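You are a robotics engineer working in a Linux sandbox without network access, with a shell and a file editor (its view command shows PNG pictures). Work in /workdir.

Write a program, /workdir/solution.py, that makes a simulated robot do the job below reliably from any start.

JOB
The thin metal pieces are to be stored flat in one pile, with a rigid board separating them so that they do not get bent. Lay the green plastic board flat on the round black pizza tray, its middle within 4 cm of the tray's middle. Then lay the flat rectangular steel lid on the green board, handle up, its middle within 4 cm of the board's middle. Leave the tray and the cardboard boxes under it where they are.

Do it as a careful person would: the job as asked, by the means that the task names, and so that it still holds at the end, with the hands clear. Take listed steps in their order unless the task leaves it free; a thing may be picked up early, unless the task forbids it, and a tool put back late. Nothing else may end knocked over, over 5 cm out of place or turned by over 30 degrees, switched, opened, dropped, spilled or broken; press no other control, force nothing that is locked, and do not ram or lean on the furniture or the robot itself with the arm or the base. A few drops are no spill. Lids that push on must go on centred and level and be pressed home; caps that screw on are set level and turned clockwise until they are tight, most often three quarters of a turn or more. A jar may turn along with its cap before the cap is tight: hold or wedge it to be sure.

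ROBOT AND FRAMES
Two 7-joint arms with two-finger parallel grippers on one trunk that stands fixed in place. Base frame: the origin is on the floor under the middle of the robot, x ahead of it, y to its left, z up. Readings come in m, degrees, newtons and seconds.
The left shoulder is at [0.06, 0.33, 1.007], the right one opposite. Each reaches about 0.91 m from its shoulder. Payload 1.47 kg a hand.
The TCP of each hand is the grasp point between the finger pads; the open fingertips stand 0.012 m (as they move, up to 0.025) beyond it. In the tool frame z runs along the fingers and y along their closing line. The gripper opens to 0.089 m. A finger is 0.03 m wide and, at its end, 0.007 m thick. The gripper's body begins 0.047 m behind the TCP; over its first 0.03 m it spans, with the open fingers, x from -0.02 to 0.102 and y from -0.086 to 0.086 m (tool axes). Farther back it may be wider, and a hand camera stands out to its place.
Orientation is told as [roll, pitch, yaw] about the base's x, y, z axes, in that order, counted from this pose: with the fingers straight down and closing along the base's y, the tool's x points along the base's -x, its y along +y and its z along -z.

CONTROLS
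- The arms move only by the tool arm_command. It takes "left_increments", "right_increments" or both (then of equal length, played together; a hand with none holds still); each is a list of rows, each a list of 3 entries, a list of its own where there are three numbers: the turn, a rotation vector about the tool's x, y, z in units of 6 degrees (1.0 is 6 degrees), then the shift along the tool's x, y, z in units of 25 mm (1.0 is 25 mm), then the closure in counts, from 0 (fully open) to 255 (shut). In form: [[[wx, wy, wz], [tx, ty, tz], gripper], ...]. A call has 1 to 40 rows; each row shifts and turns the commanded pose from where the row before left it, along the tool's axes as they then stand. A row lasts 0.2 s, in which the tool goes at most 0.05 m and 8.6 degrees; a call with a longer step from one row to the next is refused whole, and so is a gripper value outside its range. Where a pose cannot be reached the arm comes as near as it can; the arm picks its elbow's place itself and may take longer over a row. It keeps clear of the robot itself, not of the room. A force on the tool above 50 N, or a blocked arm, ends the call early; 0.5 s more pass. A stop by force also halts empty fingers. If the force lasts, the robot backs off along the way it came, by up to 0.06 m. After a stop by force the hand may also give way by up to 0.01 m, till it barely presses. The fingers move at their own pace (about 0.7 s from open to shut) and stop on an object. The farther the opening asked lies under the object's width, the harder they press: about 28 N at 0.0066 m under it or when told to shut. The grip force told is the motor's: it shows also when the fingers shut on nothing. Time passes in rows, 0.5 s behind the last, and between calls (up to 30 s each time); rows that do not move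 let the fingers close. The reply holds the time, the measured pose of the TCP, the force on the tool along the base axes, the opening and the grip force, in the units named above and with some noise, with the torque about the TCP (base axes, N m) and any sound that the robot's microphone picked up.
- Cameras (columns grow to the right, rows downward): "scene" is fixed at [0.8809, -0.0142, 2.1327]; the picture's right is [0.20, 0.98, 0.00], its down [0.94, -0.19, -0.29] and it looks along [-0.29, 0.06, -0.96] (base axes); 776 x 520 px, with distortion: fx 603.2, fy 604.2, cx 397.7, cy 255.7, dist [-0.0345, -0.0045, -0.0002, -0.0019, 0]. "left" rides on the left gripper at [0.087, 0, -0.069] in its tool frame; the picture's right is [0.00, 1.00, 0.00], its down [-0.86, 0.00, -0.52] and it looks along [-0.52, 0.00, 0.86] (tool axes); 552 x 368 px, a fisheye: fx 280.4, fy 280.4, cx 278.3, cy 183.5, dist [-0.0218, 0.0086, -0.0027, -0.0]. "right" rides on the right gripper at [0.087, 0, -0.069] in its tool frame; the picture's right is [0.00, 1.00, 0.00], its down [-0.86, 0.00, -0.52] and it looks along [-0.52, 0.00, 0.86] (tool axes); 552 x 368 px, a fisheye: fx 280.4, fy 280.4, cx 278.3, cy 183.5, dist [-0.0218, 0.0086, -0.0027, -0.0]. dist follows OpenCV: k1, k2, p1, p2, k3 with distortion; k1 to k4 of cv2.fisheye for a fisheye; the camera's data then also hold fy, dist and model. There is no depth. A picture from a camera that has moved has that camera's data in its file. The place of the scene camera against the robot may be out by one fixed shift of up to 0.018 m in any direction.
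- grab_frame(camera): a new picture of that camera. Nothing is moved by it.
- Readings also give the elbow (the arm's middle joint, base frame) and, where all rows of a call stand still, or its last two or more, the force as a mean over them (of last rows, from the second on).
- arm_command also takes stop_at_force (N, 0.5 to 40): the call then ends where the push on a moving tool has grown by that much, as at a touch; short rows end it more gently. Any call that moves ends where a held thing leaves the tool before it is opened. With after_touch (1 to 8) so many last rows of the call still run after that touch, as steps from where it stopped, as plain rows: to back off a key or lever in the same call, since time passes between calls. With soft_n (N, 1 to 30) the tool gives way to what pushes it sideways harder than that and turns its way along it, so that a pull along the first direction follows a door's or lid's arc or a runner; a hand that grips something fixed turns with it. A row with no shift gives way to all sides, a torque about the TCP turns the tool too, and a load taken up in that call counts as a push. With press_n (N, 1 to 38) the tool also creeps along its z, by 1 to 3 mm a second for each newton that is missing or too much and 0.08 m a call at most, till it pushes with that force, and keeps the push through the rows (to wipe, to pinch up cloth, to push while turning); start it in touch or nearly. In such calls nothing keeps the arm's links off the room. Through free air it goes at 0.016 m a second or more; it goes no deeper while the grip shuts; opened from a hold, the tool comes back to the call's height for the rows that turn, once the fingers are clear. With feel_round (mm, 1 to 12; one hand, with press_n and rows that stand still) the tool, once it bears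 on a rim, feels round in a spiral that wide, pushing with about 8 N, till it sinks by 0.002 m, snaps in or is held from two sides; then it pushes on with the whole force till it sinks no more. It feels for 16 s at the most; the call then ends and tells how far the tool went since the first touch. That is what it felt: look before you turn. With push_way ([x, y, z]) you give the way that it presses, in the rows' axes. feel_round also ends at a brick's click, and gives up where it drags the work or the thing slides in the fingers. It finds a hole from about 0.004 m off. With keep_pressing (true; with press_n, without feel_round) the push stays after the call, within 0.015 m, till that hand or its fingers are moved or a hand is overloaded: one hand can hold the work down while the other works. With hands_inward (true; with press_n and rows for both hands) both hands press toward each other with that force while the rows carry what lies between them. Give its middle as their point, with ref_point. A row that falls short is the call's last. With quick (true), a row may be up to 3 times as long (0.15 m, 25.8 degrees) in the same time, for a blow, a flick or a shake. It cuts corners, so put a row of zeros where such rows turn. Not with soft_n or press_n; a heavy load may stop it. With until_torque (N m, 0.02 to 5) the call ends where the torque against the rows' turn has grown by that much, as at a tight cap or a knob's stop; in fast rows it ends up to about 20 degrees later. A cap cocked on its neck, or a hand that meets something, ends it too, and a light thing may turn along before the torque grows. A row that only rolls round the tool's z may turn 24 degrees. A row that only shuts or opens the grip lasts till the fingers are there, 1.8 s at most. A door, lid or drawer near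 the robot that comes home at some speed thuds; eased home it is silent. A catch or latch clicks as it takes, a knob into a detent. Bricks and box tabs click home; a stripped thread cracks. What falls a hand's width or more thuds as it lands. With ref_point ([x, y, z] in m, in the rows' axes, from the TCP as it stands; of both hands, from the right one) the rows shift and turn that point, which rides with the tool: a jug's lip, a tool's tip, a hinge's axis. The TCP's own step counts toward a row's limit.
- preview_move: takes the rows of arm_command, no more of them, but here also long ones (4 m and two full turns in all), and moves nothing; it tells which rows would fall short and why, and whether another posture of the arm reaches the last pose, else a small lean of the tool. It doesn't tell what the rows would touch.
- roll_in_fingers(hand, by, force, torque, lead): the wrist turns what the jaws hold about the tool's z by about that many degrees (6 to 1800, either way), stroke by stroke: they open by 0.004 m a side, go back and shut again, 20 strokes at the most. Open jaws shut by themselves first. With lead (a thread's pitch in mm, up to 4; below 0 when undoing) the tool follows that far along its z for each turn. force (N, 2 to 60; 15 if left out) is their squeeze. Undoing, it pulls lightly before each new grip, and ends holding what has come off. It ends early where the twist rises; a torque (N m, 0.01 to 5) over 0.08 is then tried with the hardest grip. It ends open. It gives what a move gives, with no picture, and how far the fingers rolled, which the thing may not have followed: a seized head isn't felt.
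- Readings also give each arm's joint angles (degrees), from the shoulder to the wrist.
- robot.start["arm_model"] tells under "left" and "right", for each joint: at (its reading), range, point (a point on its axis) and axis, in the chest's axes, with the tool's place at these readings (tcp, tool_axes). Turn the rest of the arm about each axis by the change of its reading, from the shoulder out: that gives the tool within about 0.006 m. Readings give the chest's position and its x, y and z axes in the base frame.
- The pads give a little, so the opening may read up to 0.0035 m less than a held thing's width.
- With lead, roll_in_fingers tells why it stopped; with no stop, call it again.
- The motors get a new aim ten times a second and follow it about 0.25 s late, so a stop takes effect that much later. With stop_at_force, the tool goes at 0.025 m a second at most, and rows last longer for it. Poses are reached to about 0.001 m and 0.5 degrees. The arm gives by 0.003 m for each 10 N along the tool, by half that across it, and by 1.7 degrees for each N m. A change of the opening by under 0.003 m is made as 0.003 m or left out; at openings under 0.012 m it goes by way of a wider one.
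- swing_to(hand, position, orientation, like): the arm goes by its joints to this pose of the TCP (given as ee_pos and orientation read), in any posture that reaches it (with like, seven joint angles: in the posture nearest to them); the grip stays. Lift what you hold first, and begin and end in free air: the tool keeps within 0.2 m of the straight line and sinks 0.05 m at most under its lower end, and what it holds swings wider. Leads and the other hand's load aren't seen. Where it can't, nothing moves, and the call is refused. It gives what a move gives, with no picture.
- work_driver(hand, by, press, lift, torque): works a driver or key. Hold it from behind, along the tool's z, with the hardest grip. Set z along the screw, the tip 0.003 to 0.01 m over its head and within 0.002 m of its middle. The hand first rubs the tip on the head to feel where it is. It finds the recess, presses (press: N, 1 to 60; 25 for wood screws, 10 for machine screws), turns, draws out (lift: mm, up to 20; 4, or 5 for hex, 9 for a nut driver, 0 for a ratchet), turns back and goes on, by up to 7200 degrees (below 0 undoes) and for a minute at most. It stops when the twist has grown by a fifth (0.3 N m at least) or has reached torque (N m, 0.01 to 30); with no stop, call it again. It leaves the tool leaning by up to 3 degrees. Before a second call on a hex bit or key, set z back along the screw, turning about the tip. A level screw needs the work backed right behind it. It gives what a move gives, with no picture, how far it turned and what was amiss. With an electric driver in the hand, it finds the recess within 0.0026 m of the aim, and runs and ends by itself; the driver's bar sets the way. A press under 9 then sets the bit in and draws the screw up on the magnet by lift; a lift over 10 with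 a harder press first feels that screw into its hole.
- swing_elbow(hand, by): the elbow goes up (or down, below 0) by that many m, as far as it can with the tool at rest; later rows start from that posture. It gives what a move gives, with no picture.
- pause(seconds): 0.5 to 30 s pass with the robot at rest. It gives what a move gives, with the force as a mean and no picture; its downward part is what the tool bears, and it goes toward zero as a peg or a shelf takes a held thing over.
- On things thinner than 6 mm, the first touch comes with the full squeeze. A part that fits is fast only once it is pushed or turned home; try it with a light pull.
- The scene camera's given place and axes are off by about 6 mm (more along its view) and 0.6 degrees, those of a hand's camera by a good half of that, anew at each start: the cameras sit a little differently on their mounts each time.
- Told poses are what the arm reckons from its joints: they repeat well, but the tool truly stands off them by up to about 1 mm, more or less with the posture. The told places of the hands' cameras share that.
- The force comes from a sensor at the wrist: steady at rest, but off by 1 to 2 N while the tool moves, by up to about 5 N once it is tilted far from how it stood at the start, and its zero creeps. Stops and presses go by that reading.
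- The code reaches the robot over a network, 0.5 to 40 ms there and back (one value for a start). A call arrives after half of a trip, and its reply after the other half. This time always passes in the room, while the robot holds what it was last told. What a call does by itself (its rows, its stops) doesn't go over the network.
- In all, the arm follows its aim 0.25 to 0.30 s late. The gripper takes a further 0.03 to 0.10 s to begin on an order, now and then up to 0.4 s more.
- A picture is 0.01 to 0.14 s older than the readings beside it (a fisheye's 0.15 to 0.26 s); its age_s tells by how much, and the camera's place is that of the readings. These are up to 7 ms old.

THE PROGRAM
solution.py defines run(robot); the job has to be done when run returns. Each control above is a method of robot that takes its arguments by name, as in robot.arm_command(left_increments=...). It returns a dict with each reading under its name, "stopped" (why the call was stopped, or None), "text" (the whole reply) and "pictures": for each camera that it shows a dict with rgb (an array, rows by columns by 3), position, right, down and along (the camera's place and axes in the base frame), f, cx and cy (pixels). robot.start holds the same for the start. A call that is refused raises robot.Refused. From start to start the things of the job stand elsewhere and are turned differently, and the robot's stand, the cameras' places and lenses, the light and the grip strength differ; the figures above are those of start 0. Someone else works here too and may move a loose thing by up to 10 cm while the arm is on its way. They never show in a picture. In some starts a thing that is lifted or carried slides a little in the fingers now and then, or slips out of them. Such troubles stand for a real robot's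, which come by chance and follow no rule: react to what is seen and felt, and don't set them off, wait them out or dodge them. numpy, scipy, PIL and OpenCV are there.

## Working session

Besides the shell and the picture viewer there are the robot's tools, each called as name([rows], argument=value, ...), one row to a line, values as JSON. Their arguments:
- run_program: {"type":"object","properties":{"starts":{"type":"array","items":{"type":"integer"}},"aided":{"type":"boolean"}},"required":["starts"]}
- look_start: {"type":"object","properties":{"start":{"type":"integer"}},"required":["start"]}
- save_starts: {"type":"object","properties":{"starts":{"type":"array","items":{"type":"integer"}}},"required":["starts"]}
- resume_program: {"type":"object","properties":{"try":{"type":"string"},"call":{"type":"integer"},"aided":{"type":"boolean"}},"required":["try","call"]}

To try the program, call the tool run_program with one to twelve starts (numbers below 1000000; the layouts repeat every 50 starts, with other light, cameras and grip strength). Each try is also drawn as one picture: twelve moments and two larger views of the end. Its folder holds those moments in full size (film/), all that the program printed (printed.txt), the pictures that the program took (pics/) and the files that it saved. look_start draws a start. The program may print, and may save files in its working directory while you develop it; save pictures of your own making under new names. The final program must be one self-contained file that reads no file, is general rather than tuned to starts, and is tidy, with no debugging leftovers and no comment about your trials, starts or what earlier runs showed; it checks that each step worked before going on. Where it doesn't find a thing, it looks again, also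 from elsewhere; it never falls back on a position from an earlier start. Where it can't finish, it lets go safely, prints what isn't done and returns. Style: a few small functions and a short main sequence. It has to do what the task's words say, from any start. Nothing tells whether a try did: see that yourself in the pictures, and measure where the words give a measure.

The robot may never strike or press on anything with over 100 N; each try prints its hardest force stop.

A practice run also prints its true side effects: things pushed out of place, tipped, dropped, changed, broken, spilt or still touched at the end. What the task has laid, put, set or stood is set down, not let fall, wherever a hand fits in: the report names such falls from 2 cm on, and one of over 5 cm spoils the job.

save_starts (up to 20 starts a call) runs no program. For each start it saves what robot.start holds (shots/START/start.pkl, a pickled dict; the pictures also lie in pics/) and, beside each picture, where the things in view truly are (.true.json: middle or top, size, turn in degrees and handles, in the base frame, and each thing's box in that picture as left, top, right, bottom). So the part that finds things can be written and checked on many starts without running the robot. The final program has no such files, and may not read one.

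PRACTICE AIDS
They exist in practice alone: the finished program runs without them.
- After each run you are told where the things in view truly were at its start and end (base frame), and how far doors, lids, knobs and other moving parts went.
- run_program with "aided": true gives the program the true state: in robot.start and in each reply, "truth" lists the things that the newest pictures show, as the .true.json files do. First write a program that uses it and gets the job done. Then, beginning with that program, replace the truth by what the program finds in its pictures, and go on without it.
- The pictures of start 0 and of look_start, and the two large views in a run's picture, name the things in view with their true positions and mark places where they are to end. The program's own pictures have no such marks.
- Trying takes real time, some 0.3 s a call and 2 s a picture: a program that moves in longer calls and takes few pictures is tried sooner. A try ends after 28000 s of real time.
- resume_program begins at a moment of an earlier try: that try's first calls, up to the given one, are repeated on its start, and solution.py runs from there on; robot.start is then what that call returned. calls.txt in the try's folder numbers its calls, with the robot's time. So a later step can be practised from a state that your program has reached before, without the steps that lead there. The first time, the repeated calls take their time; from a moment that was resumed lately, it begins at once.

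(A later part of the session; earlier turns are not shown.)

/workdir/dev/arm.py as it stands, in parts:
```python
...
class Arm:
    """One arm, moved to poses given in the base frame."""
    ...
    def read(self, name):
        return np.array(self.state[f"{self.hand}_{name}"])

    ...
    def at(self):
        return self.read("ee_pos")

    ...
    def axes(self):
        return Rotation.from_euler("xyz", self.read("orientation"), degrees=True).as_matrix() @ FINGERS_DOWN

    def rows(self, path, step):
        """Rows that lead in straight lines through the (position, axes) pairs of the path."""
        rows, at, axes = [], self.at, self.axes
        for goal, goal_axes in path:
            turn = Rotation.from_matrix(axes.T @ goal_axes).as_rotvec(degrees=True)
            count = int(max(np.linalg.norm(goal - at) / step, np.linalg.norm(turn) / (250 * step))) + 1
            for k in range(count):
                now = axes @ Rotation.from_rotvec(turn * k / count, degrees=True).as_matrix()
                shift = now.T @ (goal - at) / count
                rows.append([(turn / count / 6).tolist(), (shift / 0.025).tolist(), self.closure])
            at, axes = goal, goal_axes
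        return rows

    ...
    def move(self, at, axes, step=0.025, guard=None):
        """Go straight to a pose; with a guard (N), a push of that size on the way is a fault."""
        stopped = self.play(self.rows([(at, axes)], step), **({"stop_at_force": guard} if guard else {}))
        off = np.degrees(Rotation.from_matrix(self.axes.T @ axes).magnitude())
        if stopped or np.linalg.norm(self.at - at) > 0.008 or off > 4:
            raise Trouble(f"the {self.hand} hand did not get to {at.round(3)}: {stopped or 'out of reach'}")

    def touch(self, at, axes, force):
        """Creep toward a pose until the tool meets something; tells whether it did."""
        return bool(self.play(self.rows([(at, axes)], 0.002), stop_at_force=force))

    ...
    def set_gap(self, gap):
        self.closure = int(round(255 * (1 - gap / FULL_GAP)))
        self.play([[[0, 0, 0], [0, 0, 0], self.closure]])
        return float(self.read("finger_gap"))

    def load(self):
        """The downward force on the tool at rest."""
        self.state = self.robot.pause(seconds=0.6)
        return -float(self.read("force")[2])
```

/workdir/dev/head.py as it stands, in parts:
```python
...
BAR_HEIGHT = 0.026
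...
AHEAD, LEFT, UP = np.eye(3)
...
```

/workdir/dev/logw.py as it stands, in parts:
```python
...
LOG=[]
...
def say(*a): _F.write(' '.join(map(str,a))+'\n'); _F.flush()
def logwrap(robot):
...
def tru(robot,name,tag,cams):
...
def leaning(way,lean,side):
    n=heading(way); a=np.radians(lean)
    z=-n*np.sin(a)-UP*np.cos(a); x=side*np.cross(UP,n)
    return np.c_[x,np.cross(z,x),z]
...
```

```bash
cd /workdir/runs; sed 's/board.*n lid//;s/ M \[[^]]*\]//;s/ q \[[^]]*\]//;s/stopped in row/ROW/;s/; the comm.*//' 009_start0/log.txt | tr -s ' ' | paste - - | cut -c1-200
```

```text
 pause 77.1 r [0.656, -0.3738, 0.9184] F [0.3, -0.5, -1.2] gap 0.0496 	 arm_c 77.9 r [0.6583, -0.373, 0.9196] F [0.1, -0.4, -1.2] gap 0.0496 
 arm_c 79.1 r [0.6581, -0.3734, 0.9193] F [0.5, -0.5, -0.8] gap 0.0157 	 arm_c 80.8 r [0.661, -0.3719, 0.9126] F [0.1, -0.2, -0.4] gap 0.0157 ROW 6 (right hand): the force on the tool changed by as mu
 pause 82.0 r [0.661, -0.3722, 0.9126] F [0.0, -0.3, -0.7] gap 0.0157 	 see right deep [0.659, -0.373, 0.898] 25.0 tilt 1;
 arm_c 83.0 r [0.6609, -0.3722, 0.9122] F [0.0, -0.2, -1.0] gap 0.0076 	 pause 84.2 r [0.661, -0.3722, 0.9122] F [0.1, -0.2, -0.9] gap 0.0076 
 arm_c 85.2 r [0.6608, -0.3719, 0.9325] F [0.2, -0.5, -3.5] gap 0.0076 	 see right up [0.662, -0.371, 0.918] 24.0 tilt 1;
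 arm_c 86.2 r [0.6608, -0.3724, 0.9519] F [0.3, -0.1, -3.2] gap 0.0076 	 see right up [0.662, -0.371, 0.937] 25.0 tilt 1;
 arm_c 87.4 r [0.661, -0.3728, 0.9727] F [0.0, -0.2, -3.3] gap 0.0076 	 see right up [0.662, -0.372, 0.958] 24.0 tilt 0;
 arm_c 88.4 r [0.661, -0.3721, 0.992] F [0.3, -0.4, -3.1] gap 0.0076 	 see right up [0.662, -0.371, 0.978] 25.0 tilt 1;
 arm_c 89.5 r [0.661, -0.3719, 1.0125] F [0.2, -0.1, -3.3] gap 0.0076 	 see right up [0.662, -0.371, 0.998] 24.0 tilt 0;
 arm_c 90.7 r [0.6608, -0.372, 1.0325] F [0.1, -0.5, -0.7] gap 0.0 ROW 2 (right hand): the held thing left the tool	the right hand did not get to [ 0.661 -0.372 1.032]: ROW 2 (right hand): the held th
```

```bash
cd /workdir/dev; tail -1 ../runs/009_start0/calls.txt; cat > e6.py <<'E'
def run(robot):
    robot=logwrap(robot); A=Arm(robot,'right'); A.closure=255; A.load(); R=A.axes
    try:
        A.set_gap(0.045)
        lid=tru(robot,'pan lid','again',['right']); board=tru(robot,'prep board','again',['left'])
        g=lid.at+BAR_HEIGHT*UP; z=R[:,2]
        A.move(g-0.04*z,R); A.move(g-0.011*z,R,guard=5)
        A.set_gap(0.016); A.touch(A.at+0.02*z,R,3)
        A.set_gap(0); A.load(); p=A.at
        A.move(p+0.015*UP,R); A.move(p+0.015*UP+[-0.03,-0.02,0],R); p=A.at
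        A.move(p+0.13*UP,R);tru(robot,'pan lid','up',['right']); R2=leaning(180,22,1)
        A.move(np.r_[p[0],board.at[1],p[2]+0.13],R2); A.move(np.r_[board.at[:2],p[2]+0.13],R2);tru(robot,'pan lid','over',['right'])
        A.touch(board.at+0.01*UP,R2,4); A.set_gap(0.02); A.move(A.at-0.08*R2[:,2],R2);tru(robot,'pan lid','end',['right'])
    except Trouble as e: say(e)
    pickle.dump(LOG,open('log.pkl','wb'))
E
cat head.py arm.py logw.py e6.py > ../solution.py
```

```text
77 90.7 s arm_command
```

resume_program(try="009_start0", call=77, aided=true)

```text
start 0: the program ran to its end; ended at 118 s after 21 calls; force stops 0; side effects: none; picture: runs/010_start0/film.png
truly, at the start (base frame, m): prep board middle [0.681, 0.347, 0.989], turned 91.0 degrees; pizza tray middle [0.72, -0.01, 0.969], turned 90.0 degrees; pan lid middle [0.658, -0.373, 0.898], turned 25.0 degrees; pizza box middle [0.72, -0.01, 0.94], turned 90.0 degrees
truly, at the end (base frame, m): prep board middle [0.719, -0.01, 0.986], turned 90.0 degrees; pizza tray middle [0.721, -0.01, 0.969], turned 90.0 degrees; pan lid middle [0.724, -0.01, 1.013], turned -1.0 degrees; pizza box middle [0.721, -0.01, 0.94], turned 90.0 degrees; pizza box middle [0.72, -0.01, 0.9], turned 90.0 degrees; water urn tap lever middle [0.865, -0.32, 1.053], turned to 0.0 degrees (shut 0.0, open 60.0); water urn heat dial middle [0.912, -0.26, 0.931], turned to 180.0 degrees (shut 180.0, open 0.0); cup drawer middle [0.663, 0.07, 0.734], slid to 0.0 (shut 0.0, open 0.32); small steel pan middle [0.688, 0.35, 0.93], turned 90.0 degrees
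truly, parts that move: garnish drawer slides from 0 (shut) to 320 (open) mm: 0 at the start, 0 to 0 on the way, 0 at the end; water urn tap lever turns from 0 (shut) to 60 (open) degrees: 0 at the start, 0 to 0 on the way, 0 at the end; water urn heat dial turns from 180 (shut) to 0 (open) degrees: 180 at the start, 180 to 180 on the way, 180 at the end; cup drawer slides from 0 (shut) to 320 (open) mm: 0 at the start, 0 to 0 on the way, 0 at the end
```

```bash
cd /workdir/runs; sed 's/board.*n lid//;s/ M \[[^]]*\]//;s/ q \[[^]]*\]//;s/stopped in row/ROW/;s/; the comm.*//' 010_start0/log.txt | tr -s ' ' | paste - - | cut -c1-200
```

```text
 pause 91.7 r [0.661, -0.3717, 1.0318] F [-0.1, -0.3, -3.2] gap 0.0076 	 arm_c 92.8 r [0.661, -0.3717, 1.0318] F [0.2, -0.3, -1.2] gap 0.0448 
 see right again [0.673, -0.365, 0.898] 25.0 tilt 1;	 see left again [0.673, -0.365, 0.898] 25.0 tilt 1;
 arm_c 94.3 r [0.6588, -0.371, 0.9485] F [0.2, -0.3, -0.8] gap 0.0448 	 arm_c 96.1 r [0.6705, -0.3664, 0.9205] F [0.4, -0.4, -0.8] gap 0.0448 
 arm_c 97.3 r [0.6703, -0.3664, 0.9206] F [0.1, -0.3, -0.8] gap 0.0157 	 arm_c 99.3 r [0.6736, -0.3648, 0.9127] F [0.0, -0.1, -0.4] gap 0.0157 ROW 7 (right hand): the force on the tool changed by as m
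 arm_c 100.3 r [0.6735, -0.3648, 0.9124] F [0.0, -0.1, -0.9] gap 0.0076 	 pause 101.5 r [0.6736, -0.3648, 0.9124] F [0.1, -0.1, -1.0] gap 0.0076 
 arm_c 103.0 r [0.6729, -0.3649, 0.9268] F [0.0, -0.5, -3.0] gap 0.0076 	 arm_c 104.8 r [0.644, -0.3844, 0.9273] F [0.4, -0.2, -3.2] gap 0.0076 
 arm_c 106.6 r [0.6439, -0.384, 1.0566] F [0.3, -0.3, -3.5] gap 0.0076 	 see right up [0.647, -0.383, 1.039] 25.0 tilt 1;
 arm_c 110.4 r [0.6444, -0.0098, 1.0593] F [-0.1, -0.3, -2.4] gap 0.0076 	 arm_c 112.4 r [0.719, -0.0105, 1.0573] F [0.2, -0.5, -2.4] gap 0.0076 
 see right over [0.723, -0.01, 1.034] -1.0 tilt 2;	 arm_c 115.9 r [0.719, -0.0106, 1.037] F [0.3, -0.5, -2.0] gap 0.0076 ROW 14 (right hand): the force on the tool changed by as much as was asked
 arm_c 116.9 r [0.719, -0.0106, 1.0372] F [0.4, -0.6, -0.4] gap 0.0199 	 arm_c 118.3 r [0.6892, -0.011, 1.111] F [-0.3, -0.5, -0.9] gap 0.0199 
 see right end [0.724, -0.01, 1.013] -1.0 tilt 1;	
```

```bash
cd /workdir/dev; cat > head.py <<'E'
"""Lay the green board on the pizza tray, then lay the steel lid on the board."""
from collections import namedtuple

import cv2
import numpy as np
from scipy.ndimage import map_coordinates
from scipy.optimize import minimize
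from scipy.spatial.transform import Rotation

# Sizes of the things, in m.
BOARD_LENGTH, BOARD_WIDTH, BOARD_THICKNESS = 0.34, 0.25, 0.018
LID_LENGTH, LID_WIDTH, LID_THICKNESS = 0.316, 0.177, 0.005
BAR_LENGTH, BAR_HEIGHT, BAR_THICKNESS = 0.07, 0.026, 0.008
TRAY_RADIUS = 0.15
RIM_OVER_COUNTER = 0.098

# The robot.
FULL_GAP = 0.089
WRIST_LENGTH = 0.247
SHOULDER = {"left": np.array([0.06, 0.33, 1.007]), "right": np.array([0.06, -0.33, 1.007])}
FINGERS_DOWN = np.diag([-1.0, 1.0, -1.0])
AHEAD, LEFT, UP = np.eye(3)

# The middle of a thing's top face, and its axes (columns: along its length, across it, up).
Place = namedtuple("Place", "at axes")


class Trouble(Exception):
    """A step did not work."""


def heading(degrees):
    return np.array([np.cos(np.radians(degrees)), np.sin(np.radians(degrees)), 0.0])


def bearing(vector):
    return np.degrees(np.arctan2(vector[1], vector[0]))


def wrap(degrees, period=360):
    return (degrees + period / 2) % period - period / 2


def turned(degrees, axis=UP):
    return Rotation.from_rotvec(np.radians(degrees) * axis).as_matrix()


def apart(a, b):
    return np.linalg.norm((a - b)[:2])


E
cat > see.py <<'E'
# ---------------------------------------------------------------- seeing

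# points and tangents: the outline in the thing's own frame; depth: how far its sides go down;
# tone: turns a picture into one in which that outline stands out; yaws: the turns to search.
Model = namedtuple("Model", "name points tangents depth tone grain yaws")
CELL = 0.003


def rectangle(length, width, corner):
    points, tangents = [], []
    for along, across, span, off in ((AHEAD, LEFT, length, width), (LEFT, AHEAD, width, length)):
        for side in (-1, 1):
            for s in np.linspace(corner - span / 2, span / 2 - corner, int(span / 0.008)):
                points.append(s * along + side * off / 2 * across)
                tangents.append(np.cross(UP, side * across))
    return np.array(points), np.array(tangents)


def lid_outline():
    points, tangents = rectangle(LID_LENGTH, LID_WIDTH, 0.004)
    bar = np.linspace(-0.5, 0.5, 36)[:, None] * BAR_LENGTH * AHEAD + BAR_HEIGHT * UP
    return np.r_[points, bar], np.r_[tangents, np.tile(AHEAD, (len(bar), 1))]


def circle(radius):
    spokes = np.array([heading(a) for a in range(0, 360, 3)])
    return radius * spokes, np.cross(UP, spokes)


def greenness(rgb):
    red, green, blue = rgb.transpose(2, 0, 1)
    return 100 * np.clip((green - np.maximum(red, blue)) / (green + 15), 0.02, 0.2)


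def cardboardness(rgb):
    red, green, blue = rgb.transpose(2, 0, 1)
    return np.clip(np.minimum(red, 1.2 * green) - blue, 5, 70)


def brightness(rgb):
    return rgb.mean(axis=2)


BOARD = Model("board", *rectangle(BOARD_LENGTH, BOARD_WIDTH, 0.02), BOARD_THICKNESS, greenness, 1.5, range(0, 180, 3))
TRAY = Model("tray", *circle(TRAY_RADIUS), 0.0, cardboardness, 3.0, [0])
LID = Model("lid", *lid_outline(), 0.0, brightness, 0.3, range(0, 180, 2))


def project(picture, points):
    """Columns and rows at which points of the base frame show in a picture."""
    x, y, z = (np.dot(points - picture["position"], picture[axis]) for axis in ("right", "down", "along"))
    k = picture["dist"]
    if picture["model"] == "fisheye":
        r = np.hypot(x, y) + 1e-9
        angle = np.arctan2(r, z)
        scale = angle * np.polyval([k[3], k[2], k[1], k[0], 1], np.minimum(angle, 1.4) ** 2) / r
        x, y = x * scale, y * scale
    else:
        x, y = x / z, y / z
        r2 = np.minimum(x * x + y * y, 1.5)
        scale = np.polyval([k[4], k[1], k[0], 1], r2)
        x, y = (x * scale + 2 * k[2] * x * y + k[3] * (r2 + 2 * x * x),
                y * scale + 2 * k[3] * x * y + k[2] * (r2 + 2 * y * y))
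    return picture["f"] * x + picture["cx"], picture["fy"] * y + picture["cy"]


def usable(picture):
    """The part of a picture that shows the room, not the hand's own fingers or the lens's edge."""
    rows, columns = np.indices(picture["rgb"].shape[:2])
    mask = np.ones(rows.shape, bool)
    if picture["model"] == "fisheye":
        off, down = columns - picture["cx"], rows - picture["cy"]
        between = (abs(off) < 900 * picture.get("gap", FULL_GAP)) & (down < 150)
        mask = ((down < 22) | between) & (np.hypot(off, down) < 275)
    return mask.astype(np.float32)


def blur(image, sigma):
    if np.iscomplexobj(image):
        return blur(image.real, sigma) + 1j * blur(image.imag, sigma)
    return cv2.GaussianBlur(np.ascontiguousarray(image), (0, 0), sigma)


def edge_field(tone, mask, grain):
    """For each pixel, the squared direction of the edge there: size 1 on a clear edge, 0 on none."""
    down, across = np.gradient(blur(tone, 0.8))
    slope = across + 1j * down
    slope -= blur(slope, 4)
    mask = cv2.erode(mask, np.ones((5, 5)), borderValue=0) > 0.99
    floor = grain + (1.5 * np.median(abs(slope[mask])) if mask.any() else 0)
    return mask * blur(slope ** 2, 1) / (blur(abs(slope) ** 2, 1) + floor ** 2)


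def plane_edges(model, pictures, grid):
    """The pictures' edge fields laid onto a plane, given as a grid of its points."""
    total = 0
    for picture in pictures:
        columns, rows = (m.astype(np.float32) for m in project(picture, grid))
        pixels_per_cell = picture["f"] * CELL / np.linalg.norm(grid.mean(axis=(0, 1)) - picture["position"])
        tone = blur(model.tone(picture["rgb"].astype(np.float32)), 0.35 * pixels_per_cell)
        tone = cv2.remap(tone, columns, rows, cv2.INTER_LINEAR, borderMode=cv2.BORDER_REPLICATE)
        total = total + edge_field(tone, cv2.remap(usable(picture), columns, rows, cv2.INTER_LINEAR), model.grain)
    return blur(total, 0.8)


def search(model, pictures, plane, reach):
    """The place in a plane, within reach (m along its two axes), where the outline fits best."""
    margin = int(0.22 / CELL)
    u, v = (CELL * np.arange(-int(r / CELL) - margin, int(r / CELL) + margin + 1) for r in reach)
    grid = plane.at + u[None, :, None] * plane.axes[:, 0] + v[:, None, None] * plane.axes[:, 1]
    fields = {level: plane_edges(model, pictures, grid + level * plane.axes[:, 2]) for level in set(model.points[:, 2])}
    best = (-np.inf, None)
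    for yaw in model.yaws:
        cells = np.rint(model.points @ turned(yaw).T / CELL).astype(int) + margin
        tangents = model.tangents @ turned(yaw).T
        score = np.zeros((len(v) - 2 * margin, len(u) - 2 * margin), np.float32)
        facing = {}
        for (i, j, _), level, tangent in zip(cells, model.points[:, 2], tangents):
            key = level, round(2 * bearing(tangent)) % 360
            if key not in facing:
                facing[key] = -(fields[level] * np.exp(-1j * np.radians(key[1]))).real.astype(np.float32)
            score += facing[key][j:j + score.shape[0], i:i + score.shape[1]]
        j, i = np.unravel_index(score.argmax(), score.shape)
        if score[j, i] > best[0]:
            best = score[j, i], Place(grid[j + margin, i + margin], plane.axes @ turned(yaw))
    return best


def agreement(model, place, picture, field):
    """How well each point of the outline lies on an edge of the picture, from -1 to 1."""
    points, tangents = place.at + model.points @ place.axes.T, model.tangents @ place.axes.T
    side_shows = np.sum(np.cross(tangents, place.axes[:, 2]) * (picture["position"] - points), axis=1) > 0
    points = points - model.depth * side_shows[:, None] * place.axes[:, 2]
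    (u, v), (u2, v2) = project(picture, points), project(picture, points + 0.001 * tangents)
    direction = np.exp(2j * np.arctan2(v2 - v, u2 - u))
    return -(map_coordinates(field, [v, u], order=1) * direction.conj()).real


def refine(model, pictures, place, tilt=False):
    """Fit a rough place to the pictures' edges; gives the share of the outline that is seen, and the place."""
    fields = [edge_field(model.tone(p["rgb"].astype(np.float32)), usable(p), model.grain) for p in pictures]
    eye = pictures[0]["position"]
    moves = np.c_[place.axes[:, :2], 2 * (eye - place.at) / np.linalg.norm(eye - place.at)]

    def moved(x):
        turn = np.r_[x[4:] * 15, x[3] * 6] if tilt else x[3] * 6 * UP
        return Place(place.at + moves @ x[:3], place.axes @ Rotation.from_rotvec(turn).as_matrix())

    def misfit(x, softened):
        fit = sum(agreement(model, moved(x), p, f).mean() for p, f in zip(pictures, softened))
        return 20 * np.sum(x[2:] ** 2) - fit

    x = np.zeros(6 if tilt else 4)
    for sigma in (3, 1.2):
        simplex = x + 0.0015 * sigma * np.r_[np.zeros((1, len(x))), np.eye(len(x))]
        x = minimize(misfit, x, args=([blur(f, sigma) for f in fields],), method="Nelder-Mead",
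                     options={"initial_simplex": simplex, "xatol": 1e-4, "fatol": 1e-4}).x
    seen = np.max([agreement(model, moved(x), p, f) for p, f in zip(pictures, fields)], axis=0)
    return np.mean(seen > 0.4), moved(x)


E
cat > t1.py <<'E'
import pickle,json,os,sys,time
exec(open('head.py').read()+open('see.py').read())
np.set_printoptions(precision=1,suppress=True)
def true_place(t):
    c=np.array(t['centre'])
    if t['name']=='pan lid': return c+[0,0,-0.013],t['yaw']+90
    return c+[0,0,0.009],t['yaw']
NAMES={'board':'prep board','tray':'pizza tray','lid':'pan lid'}
def err(model,place,truth):
    t=[t for t in truth if t['name']==NAMES[model.name]]
    if not t: return None
    c,y=true_place(t[0]); return (place.at-c)*1000,(0 if model.name=='tray' else wrap(bearing(place.axes[:,0])-y,180))
if __name__=='__main__':
  for s in map(int,sys.argv[1:]):
    d=pickle.load(open(f'../shots/{s}/start.pkl','rb')); T=json.load(open(f'../shots/{s}/pics/000_scene.true.json'))['things']
    P=[d['pictures']['scene']]; line=f'{s:3d}'; t0=time.time()
    for m,z in((BOARD,.99),(TRAY,.98),(LID,.885)):
        sc,p=search(m,P,Place(np.array([.65,0,z]),np.eye(3)),(.25,.7)); q,p=refine(m,P,p); e,a=err(m,p,T)
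        line+=f' | {sc/len(m.points):.2f} {q:.2f} {e[0]:4.0f}{e[1]:4.0f}{e[2]:4.0f} {a:5.1f}'+('!!' if np.hypot(*e[:2])>40 or abs(a)>5 else '  ')
    print(line,f'{time.time()-t0:.1f}s',flush=True)
E
python3 t1.py $(seq 0 14) > /tmp/a.txt & python3 t1.py $(seq 15 29) > /tmp/b.txt; wait; cat /tmp/a.txt /tmp/b.txt
```

```text
  0 | 0.61 0.85   18  -1 -11  -1.2   | 0.87 1.00   12  -2  -9   0.0   | 0.71 0.94    4  -4 -13  -0.6   1.1s
  1 | 0.59 0.88   -9  -0  14  -0.7   | 0.80 1.00  -12   2   9   0.0   | 0.77 0.95  -12  -1   5   0.1   1.0s
  2 | 0.61 0.81    9 -13  -6  -0.7   | 0.73 1.00    5 -13  -5   0.0   | 0.82 0.92    1 -12   2  -0.7   1.0s
  3 | 0.64 0.98   11  -4   4  -0.2   | 0.79 1.00   11  -4  -3   0.0   | 0.57 0.78   12 -20 -24  -1.5   1.0s
  4 | 0.48 0.82   -9   9  11  -0.2   | 0.48 0.85   -6   9  16   0.0   | 0.82 0.96   -7  13  -3   0.7   1.0s
  5 | 0.61 0.84    6 -16   3  -0.6   | 0.71 1.00    6 -12  13   0.0   | 0.83 0.97    4 -22   6  -0.2   1.0s
  6 | 0.64 0.89   -9  14  13  -0.1   | 0.60 0.68   -6  15  11   0.0   | 0.69 0.93   -6  11  -7   0.8   1.0s
  7 | 0.57 0.92   13   2   3  -0.3   | 0.61 0.81   15   2  12   0.0   | 0.85 1.00   13  -3  -1   0.1   1.1s
  8 | 0.41 0.78    8  24   7  -0.1   | 0.79 1.00   11  22   5   0.0   | 0.70 0.91   12  12 -14   0.0   1.1s
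  9 | 0.51 0.72    9   2 -13  -1.1   | 0.75 1.00    4  -3  -6   0.0   | 0.65 0.81   -3  -4  -5  -0.9   1.0s
 10 | 0.56 0.92   -6   4  14   0.0   | 0.77 0.98   -4   4  17   0.0   | 0.56 0.85   -9  -7  -4   0.6   1.0s
 11 | 0.59 0.81   -9  -1   6  -0.5   | 0.81 1.00  -10   0   6   0.0   | 0.83 0.98  -11  -6   3   0.1   1.0s
 12 | 0.62 0.97   16  -7   5  -0.2   | 0.79 1.00   16  -8   6   0.0   | 0.85 0.98   18 -16   1  -0.2   0.9s
 13 | 0.65 0.99   -7  -7   4  -0.1   | 0.53 0.62   -3  -7  15   0.0   | 0.76 0.96    2 -13  -3   0.3   1.0s
 14 | 0.59 1.00    5 -15  14   0.4   | 0.69 1.00    9 -14  18   0.0   | 0.63 0.86    9 -22   9   0.9   1.0s
 15 | 0.56 0.79   11  13   5  -0.0   | 0.78 1.00   12  12   7   0.0   | 0.74 0.89   12   9   2  -0.2   1.1s
 16 | 0.64 0.82    3  -7   9  -0.4   | 0.83 1.00    1  -5   6   0.0   | 0.85 0.96   -1 -10 -11  -0.5   1.0s
 17 | 0.60 0.88    4  -9   5  -0.8   | 0.81 1.00    1  -9   0   0.0   | 0.84 0.96   -0 -17  -6  -0.2   1.0s
 18 | 0.57 0.82  -17  -3   7  -0.9   | 0.81 1.00  -18  -3   6   0.0   | 0.63 0.85  -16 -14 -13  -0.6   1.0s
 19 | 0.40 0.78  -22  -2 -12   0.3   | 0.82 1.00  -18  -3  -8   0.0   | 0.77 0.92  -13  -7  -9   1.1   1.0s
 20 | 0.68 1.00    6  10  15  -0.9   | 0.48 0.64    4  11  20   0.0   | 0.67 0.80    3   3  -7  -0.3   1.0s
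 21 | 0.68 0.91  -11 -12   2  -0.7   | 0.85 1.00  -12 -12   3   0.0   | 0.81 0.99  -12 -15  -0  -0.6   1.0s
 22 | 0.54 0.85   -2  18  16  -0.8   | 0.69 0.83   -4  17  13   0.0   | 0.80 0.97   -5  16  -3  -0.4   1.0s
 23 | 0.48 0.84   10  16  14   0.3   | 0.75 1.00   11  13  19   0.0   | 0.84 0.99   10  10   5   0.2   1.0s
 24 | 0.57 0.90   -9  13 -13  -0.4   | 0.78 1.00  -10  12 -15   0.0   | 0.68 0.87  -12  10 -18  -0.2   0.9s
 25 | 0.62 0.86    7  -7   1  -1.3   | 0.69 0.88    2  -9   6   0.0   | 0.79 0.90   -1 -12 -10  -1.1   1.1s
 26 | 0.57 0.79    9  -1  11  -0.6   | 0.82 1.00    7   1  10   0.0   | 0.68 0.97    1  -9  -8  -0.7   1.0s
 27 | 0.46 0.96   -2  14  22  -0.0   | 0.73 1.00    1  13  16   0.0   | 0.79 0.91    3   9  13   1.0   1.0s
 28 | 0.56 0.74    2   4  -4  -0.1   | 0.84 1.00    5   2   4   0.0   | 0.51 0.80    4  -4  -8  -0.2   1.0s
 29 | 0.59 0.92    2  -6   4  -0.5   | 0.76 0.96    2  -7  -0   0.0   | 0.66 0.91    3 -11  -4  -0.1   1.1s
```

```bash
cd /workdir; ls; ls dev runs; cat dev/head.py dev/arm.py
```

```text
dev
pics
runs
shots
solution.py
start0
tr.py
dev:
arm.py
e1.py
e2.py
e3.py
e4.py
e5.py
e5job.py
e6.py
head.py
k2.py
k3.py
kin.py
lib0.py
logw.py
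mont.py
see.py
t1.py

runs:
003_start0
004_start10
005_start10
006_start10
007_start0
007_start14
007_start17
007_start25
007_start3
007_start6
008_start0
009_start0
010_start0
"""Lay the green board on the pizza tray, then lay the steel lid on the board."""
from collections import namedtuple

import cv2
import numpy as np
from scipy.ndimage import map_coordinates
from scipy.optimize import minimize
from scipy.spatial.transform import Rotation

# Sizes of the things, in m.
BOARD_LENGTH, BOARD_WIDTH, BOARD_THICKNESS = 0.34, 0.25, 0.018
LID_LENGTH, LID_WIDTH, LID_THICKNESS = 0.316, 0.177, 0.005
BAR_LENGTH, BAR_HEIGHT, BAR_THICKNESS = 0.07, 0.026, 0.008
TRAY_RADIUS = 0.15
RIM_OVER_COUNTER = 0.098

# The robot.
FULL_GAP = 0.089
WRIST_LENGTH = 0.247
SHOULDER = {"left": np.array([0.06, 0.33, 1.007]), "right": np.array([0.06, -0.33, 1.007])}
FINGERS_DOWN = np.diag([-1.0, 1.0, -1.0])
AHEAD, LEFT, UP = np.eye(3)

# The middle of a thing's top face, and its axes (columns: along its length, across it, up).
Place = namedtuple("Place", "at axes")


class Trouble(Exception):
    """A step did not work."""


def heading(degrees):
    return np.array([np.cos(np.radians(degrees)), np.sin(np.radians(degrees)), 0.0])


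def bearing(vector):
    return np.degrees(np.arctan2(vector[1], vector[0]))


def wrap(degrees, period=360):
    return (degrees + period / 2) % period - period / 2


def turned(degrees, axis=UP):
    return Rotation.from_rotvec(np.radians(degrees) * axis).as_matrix()


def apart(a, b):
    return np.linalg.norm((a - b)[:2])


# ---------------------------------------------------------------- the arms

class Arm:
    """One arm, moved to poses given in the base frame."""

    def __init__(self, robot, hand):
        self.robot, self.hand, self.state = robot, hand, robot.start
        self.closure = 0

    def read(self, name):
        return np.array(self.state[f"{self.hand}_{name}"])

    @property
    def at(self):
        return self.read("ee_pos")

    @property
    def axes(self):
        return Rotation.from_euler("xyz", self.read("orientation"), degrees=True).as_matrix() @ FINGERS_DOWN

    def rows(self, path, step):
        """Rows that lead in straight lines through the (position, axes) pairs of the path."""
        rows, at, axes = [], self.at, self.axes
        for goal, goal_axes in path:
            turn = Rotation.from_matrix(axes.T @ goal_axes).as_rotvec(degrees=True)
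            count = int(max(np.linalg.norm(goal - at) / step, np.linalg.norm(turn) / (250 * step))) + 1
            for k in range(count):
                now = axes @ Rotation.from_rotvec(turn * k / count, degrees=True).as_matrix()
                shift = now.T @ (goal - at) / count
                rows.append([(turn / count / 6).tolist(), (shift / 0.025).tolist(), self.closure])
            at, axes = goal, goal_axes
        return rows

    def play(self, rows, **options):
        for first in range(0, len(rows), 40):
            self.state = self.robot.arm_command(**{f"{self.hand}_increments": rows[first:first + 40]}, **options)
            if self.state["stopped"]:
                break
        return self.state["stopped"]

    def reaches(self, path):
        reply = self.robot.preview_move(**{f"{self.hand}_increments": self.rows(path, 0.1)[:40]})
        return "every row is in reach" in reply["text"]

    def move(self, at, axes, step=0.025, guard=None):
        """Go straight to a pose; with a guard (N), a push of that size on the way is a fault."""
        stopped = self.play(self.rows([(at, axes)], step), **({"stop_at_force": guard} if guard else {}))
        off = np.degrees(Rotation.from_matrix(self.axes.T @ axes).magnitude())
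        if stopped or np.linalg.norm(self.at - at) > 0.008 or off > 4:
            raise Trouble(f"the {self.hand} hand did not get to {at.round(3)}: {stopped or 'out of reach'}")

    def touch(self, at, axes, force):
        """Creep toward a pose until the tool meets something; tells whether it did."""
        return bool(self.play(self.rows([(at, axes)], 0.002), stop_at_force=force))

    def swing(self, at, axes, like):
        angles = Rotation.from_matrix(axes @ FINGERS_DOWN).as_euler("xyz", degrees=True)
        try:
            self.state = self.robot.swing_to(hand=self.hand, position=at.tolist(), orientation=angles.tolist(),
                                             like=[float(q) for q in like])
        except self.robot.Refused as refusal:
            raise Trouble(f"the {self.hand} arm cannot swing to {at.round(3)}: {refusal}")
        if self.state["stopped"]:
            raise Trouble(f"the {self.hand} arm's swing was stopped: {self.state['stopped']}")

    def set_gap(self, gap):
        self.closure = int(round(255 * (1 - gap / FULL_GAP)))
        self.play([[[0, 0, 0], [0, 0, 0], self.closure]])
        return float(self.read("finger_gap"))

    def load(self):
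        """The downward force on the tool at rest."""
        self.state = self.robot.pause(seconds=0.6)
        return -float(self.read("force")[2])
```

```bash
cd /workdir/dev; cat see.py t1.py
```

```text
# ---------------------------------------------------------------- seeing

# points and tangents: the outline in the thing's own frame; depth: how far its sides go down;
# tone: turns a picture into one in which that outline stands out; yaws: the turns to search.
Model = namedtuple("Model", "name points tangents depth tone grain yaws")
CELL = 0.003


def rectangle(length, width, corner):
    points, tangents = [], []
    for along, across, span, off in ((AHEAD, LEFT, length, width), (LEFT, AHEAD, width, length)):
        for side in (-1, 1):
            for s in np.linspace(corner - span / 2, span / 2 - corner, int(span / 0.008)):
                points.append(s * along + side * off / 2 * across)
                tangents.append(np.cross(UP, side * across))
    return np.array(points), np.array(tangents)


def lid_outline():
    points, tangents = rectangle(LID_LENGTH, LID_WIDTH, 0.004)
    bar = np.linspace(-0.5, 0.5, 36)[:, None] * BAR_LENGTH * AHEAD + BAR_HEIGHT * UP
    return np.r_[points, bar], np.r_[tangents, np.tile(AHEAD, (len(bar), 1))]


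def circle(radius):
    spokes = np.array([heading(a) for a in range(0, 360, 3)])
    return radius * spokes, np.cross(UP, spokes)


def greenness(rgb):
    red, green, blue = rgb.transpose(2, 0, 1)
    return 100 * np.clip((green - np.maximum(red, blue)) / (green + 15), 0.02, 0.2)


def cardboardness(rgb):
    red, green, blue = rgb.transpose(2, 0, 1)
    return np.clip(np.minimum(red, 1.2 * green) - blue, 5, 70)


def brightness(rgb):
    return rgb.mean(axis=2)


BOARD = Model("board", *rectangle(BOARD_LENGTH, BOARD_WIDTH, 0.02), BOARD_THICKNESS, greenness, 1.5, range(0, 180, 3))
TRAY = Model("tray", *circle(TRAY_RADIUS), 0.0, cardboardness, 3.0, [0])
LID = Model("lid", *lid_outline(), 0.0, brightness, 0.3, range(0, 180, 2))


def project(picture, points):
    """Columns and rows at which points of the base frame show in a picture."""
    x, y, z = (np.dot(points - picture["position"], picture[axis]) for axis in ("right", "down", "along"))
    k = picture["dist"]
    if picture["model"] == "fisheye":
        r = np.hypot(x, y) + 1e-9
        angle = np.arctan2(r, z)
        scale = angle * np.polyval([k[3], k[2], k[1], k[0], 1], np.minimum(angle, 1.4) ** 2) / r
        x, y = x * scale, y * scale
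    else:
        x, y = x / z, y / z
        r2 = np.minimum(x * x + y * y, 1.5)
        scale = np.polyval([k[4], k[1], k[0], 1], r2)
        x, y = (x * scale + 2 * k[2] * x * y + k[3] * (r2 + 2 * x * x),
                y * scale + 2 * k[3] * x * y + k[2] * (r2 + 2 * y * y))
    return picture["f"] * x + picture["cx"], picture["fy"] * y + picture["cy"]


def usable(picture):
    """The part of a picture that shows the room, not the hand's own fingers or the lens's edge."""
    rows, columns = np.indices(picture["rgb"].shape[:2])
    mask = np.ones(rows.shape, bool)
    if picture["model"] == "fisheye":
        off, down = columns - picture["cx"], rows - picture["cy"]
        between = (abs(off) < 900 * picture.get("gap", FULL_GAP)) & (down < 150)
        mask = ((down < 22) | between) & (np.hypot(off, down) < 275)
    return mask.astype(np.float32)


def blur(image, sigma):
    if np.iscomplexobj(image):
        return blur(image.real, sigma) + 1j * blur(image.imag, sigma)
    return cv2.GaussianBlur(np.ascontiguousarray(image), (0, 0), sigma)


def edge_field(tone, mask, grain):
    """For each pixel, the squared direction of the edge there: size 1 on a clear edge, 0 on none."""
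    down, across = np.gradient(blur(tone, 0.8))
    slope = across + 1j * down
    slope -= blur(slope, 4)
    mask = cv2.erode(mask, np.ones((5, 5)), borderValue=0) > 0.99
    floor = grain + (1.5 * np.median(abs(slope[mask])) if mask.any() else 0)
    return mask * blur(slope ** 2, 1) / (blur(abs(slope) ** 2, 1) + floor ** 2)


def plane_edges(model, pictures, grid):
    """The pictures' edge fields laid onto a plane, given as a grid of its points."""
    total = 0
    for picture in pictures:
        columns, rows = (m.astype(np.float32) for m in project(picture, grid))
        pixels_per_cell = picture["f"] * CELL / np.linalg.norm(grid.mean(axis=(0, 1)) - picture["position"])
        tone = blur(model.tone(picture["rgb"].astype(np.float32)), 0.35 * pixels_per_cell)
        tone = cv2.remap(tone, columns, rows, cv2.INTER_LINEAR, borderMode=cv2.BORDER_REPLICATE)
        total = total + edge_field(tone, cv2.remap(usable(picture), columns, rows, cv2.INTER_LINEAR), model.grain)
    return blur(total, 0.8)


def search(model, pictures, plane, reach):
    """The place in a plane, within reach (m along its two axes), where the outline fits best."""
    margin = int(0.22 / CELL)
    u, v = (CELL * np.arange(-int(r / CELL) - margin, int(r / CELL) + margin + 1) for r in reach)
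    grid = plane.at + u[None, :, None] * plane.axes[:, 0] + v[:, None, None] * plane.axes[:, 1]
    fields = {level: plane_edges(model, pictures, grid + level * plane.axes[:, 2]) for level in set(model.points[:, 2])}
    best = (-np.inf, None)
    for yaw in model.yaws:
        cells = np.rint(model.points @ turned(yaw).T / CELL).astype(int) + margin
        tangents = model.tangents @ turned(yaw).T
        score = np.zeros((len(v) - 2 * margin, len(u) - 2 * margin), np.float32)
        facing = {}
        for (i, j, _), level, tangent in zip(cells, model.points[:, 2], tangents):
            key = level, round(2 * bearing(tangent)) % 360
            if key not in facing:
                facing[key] = -(fields[level] * np.exp(-1j * np.radians(key[1]))).real.astype(np.float32)
            score += facing[key][j:j + score.shape[0], i:i + score.shape[1]]
        j, i = np.unravel_index(score.argmax(), score.shape)
        if score[j, i] > best[0]:
            best = score[j, i], Place(grid[j + margin, i + margin], plane.axes @ turned(yaw))
    return best


def agreement(model, place, picture, field):
    """How well each point of the outline lies on an edge of the picture, from -1 to 1."""
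    points, tangents = place.at + model.points @ place.axes.T, model.tangents @ place.axes.T
    side_shows = np.sum(np.cross(tangents, place.axes[:, 2]) * (picture["position"] - points), axis=1) > 0
    points = points - model.depth * side_shows[:, None] * place.axes[:, 2]
    (u, v), (u2, v2) = project(picture, points), project(picture, points + 0.001 * tangents)
    direction = np.exp(2j * np.arctan2(v2 - v, u2 - u))
    return -(map_coordinates(field, [v, u], order=1) * direction.conj()).real


def refine(model, pictures, place, tilt=False):
    """Fit a rough place to the pictures' edges; gives the share of the outline that is seen, and the place."""
    fields = [edge_field(model.tone(p["rgb"].astype(np.float32)), usable(p), model.grain) for p in pictures]
    eye = pictures[0]["position"]
    moves = np.c_[place.axes[:, :2], 2 * (eye - place.at) / np.linalg.norm(eye - place.at)]

    def moved(x):
        turn = np.r_[x[4:] * 15, x[3] * 6] if tilt else x[3] * 6 * UP
        return Place(place.at + moves @ x[:3], place.axes @ Rotation.from_rotvec(turn).as_matrix())

    def misfit(x, softened):
        fit = sum(agreement(model, moved(x), p, f).mean() for p, f in zip(pictures, softened))
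        return 20 * np.sum(x[2:] ** 2) - fit

    x = np.zeros(6 if tilt else 4)
    for sigma in (3, 1.2):
        simplex = x + 0.0015 * sigma * np.r_[np.zeros((1, len(x))), np.eye(len(x))]
        x = minimize(misfit, x, args=([blur(f, sigma) for f in fields],), method="Nelder-Mead",
                     options={"initial_simplex": simplex, "xatol": 1e-4, "fatol": 1e-4}).x
    seen = np.max([agreement(model, moved(x), p, f) for p, f in zip(pictures, fields)], axis=0)
    return np.mean(seen > 0.4), moved(x)


import pickle,json,os,sys,time
exec(open('head.py').read()+open('see.py').read())
np.set_printoptions(precision=1,suppress=True)
def true_place(t):
    c=np.array(t['centre'])
    if t['name']=='pan lid': return c+[0,0,-0.013],t['yaw']+90
    return c+[0,0,0.009],t['yaw']
NAMES={'board':'prep board','tray':'pizza tray','lid':'pan lid'}
def err(model,place,truth):
    t=[t for t in truth if t['name']==NAMES[model.name]]
    if not t: return None
    c,y=true_place(t[0]); return (place.at-c)*1000,(0 if model.name=='tray' else wrap(bearing(place.axes[:,0])-y,180))
if __name__=='__main__':
  for s in map(int,sys.argv[1:]):
    d=pickle.load(open(f'../shots/{s}/start.pkl','rb')); T=json.load(open(f'../shots/{s}/pics/000_scene.true.json'))['things']
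    P=[d['pictures']['scene']]; line=f'{s:3d}'; t0=time.time()
    for m,z in((BOARD,.99),(TRAY,.98),(LID,.885)):
        sc,p=search(m,P,Place(np.array([.65,0,z]),np.eye(3)),(.25,.7)); q,p=refine(m,P,p); e,a=err(m,p,T)
        line+=f' | {sc/len(m.points):.2f} {q:.2f} {e[0]:4.0f}{e[1]:4.0f}{e[2]:4.0f} {a:5.1f}'+('!!' if np.hypot(*e[:2])>40 or abs(a)>5 else '  ')
    print(line,f'{time.time()-t0:.1f}s',flush=True)
```

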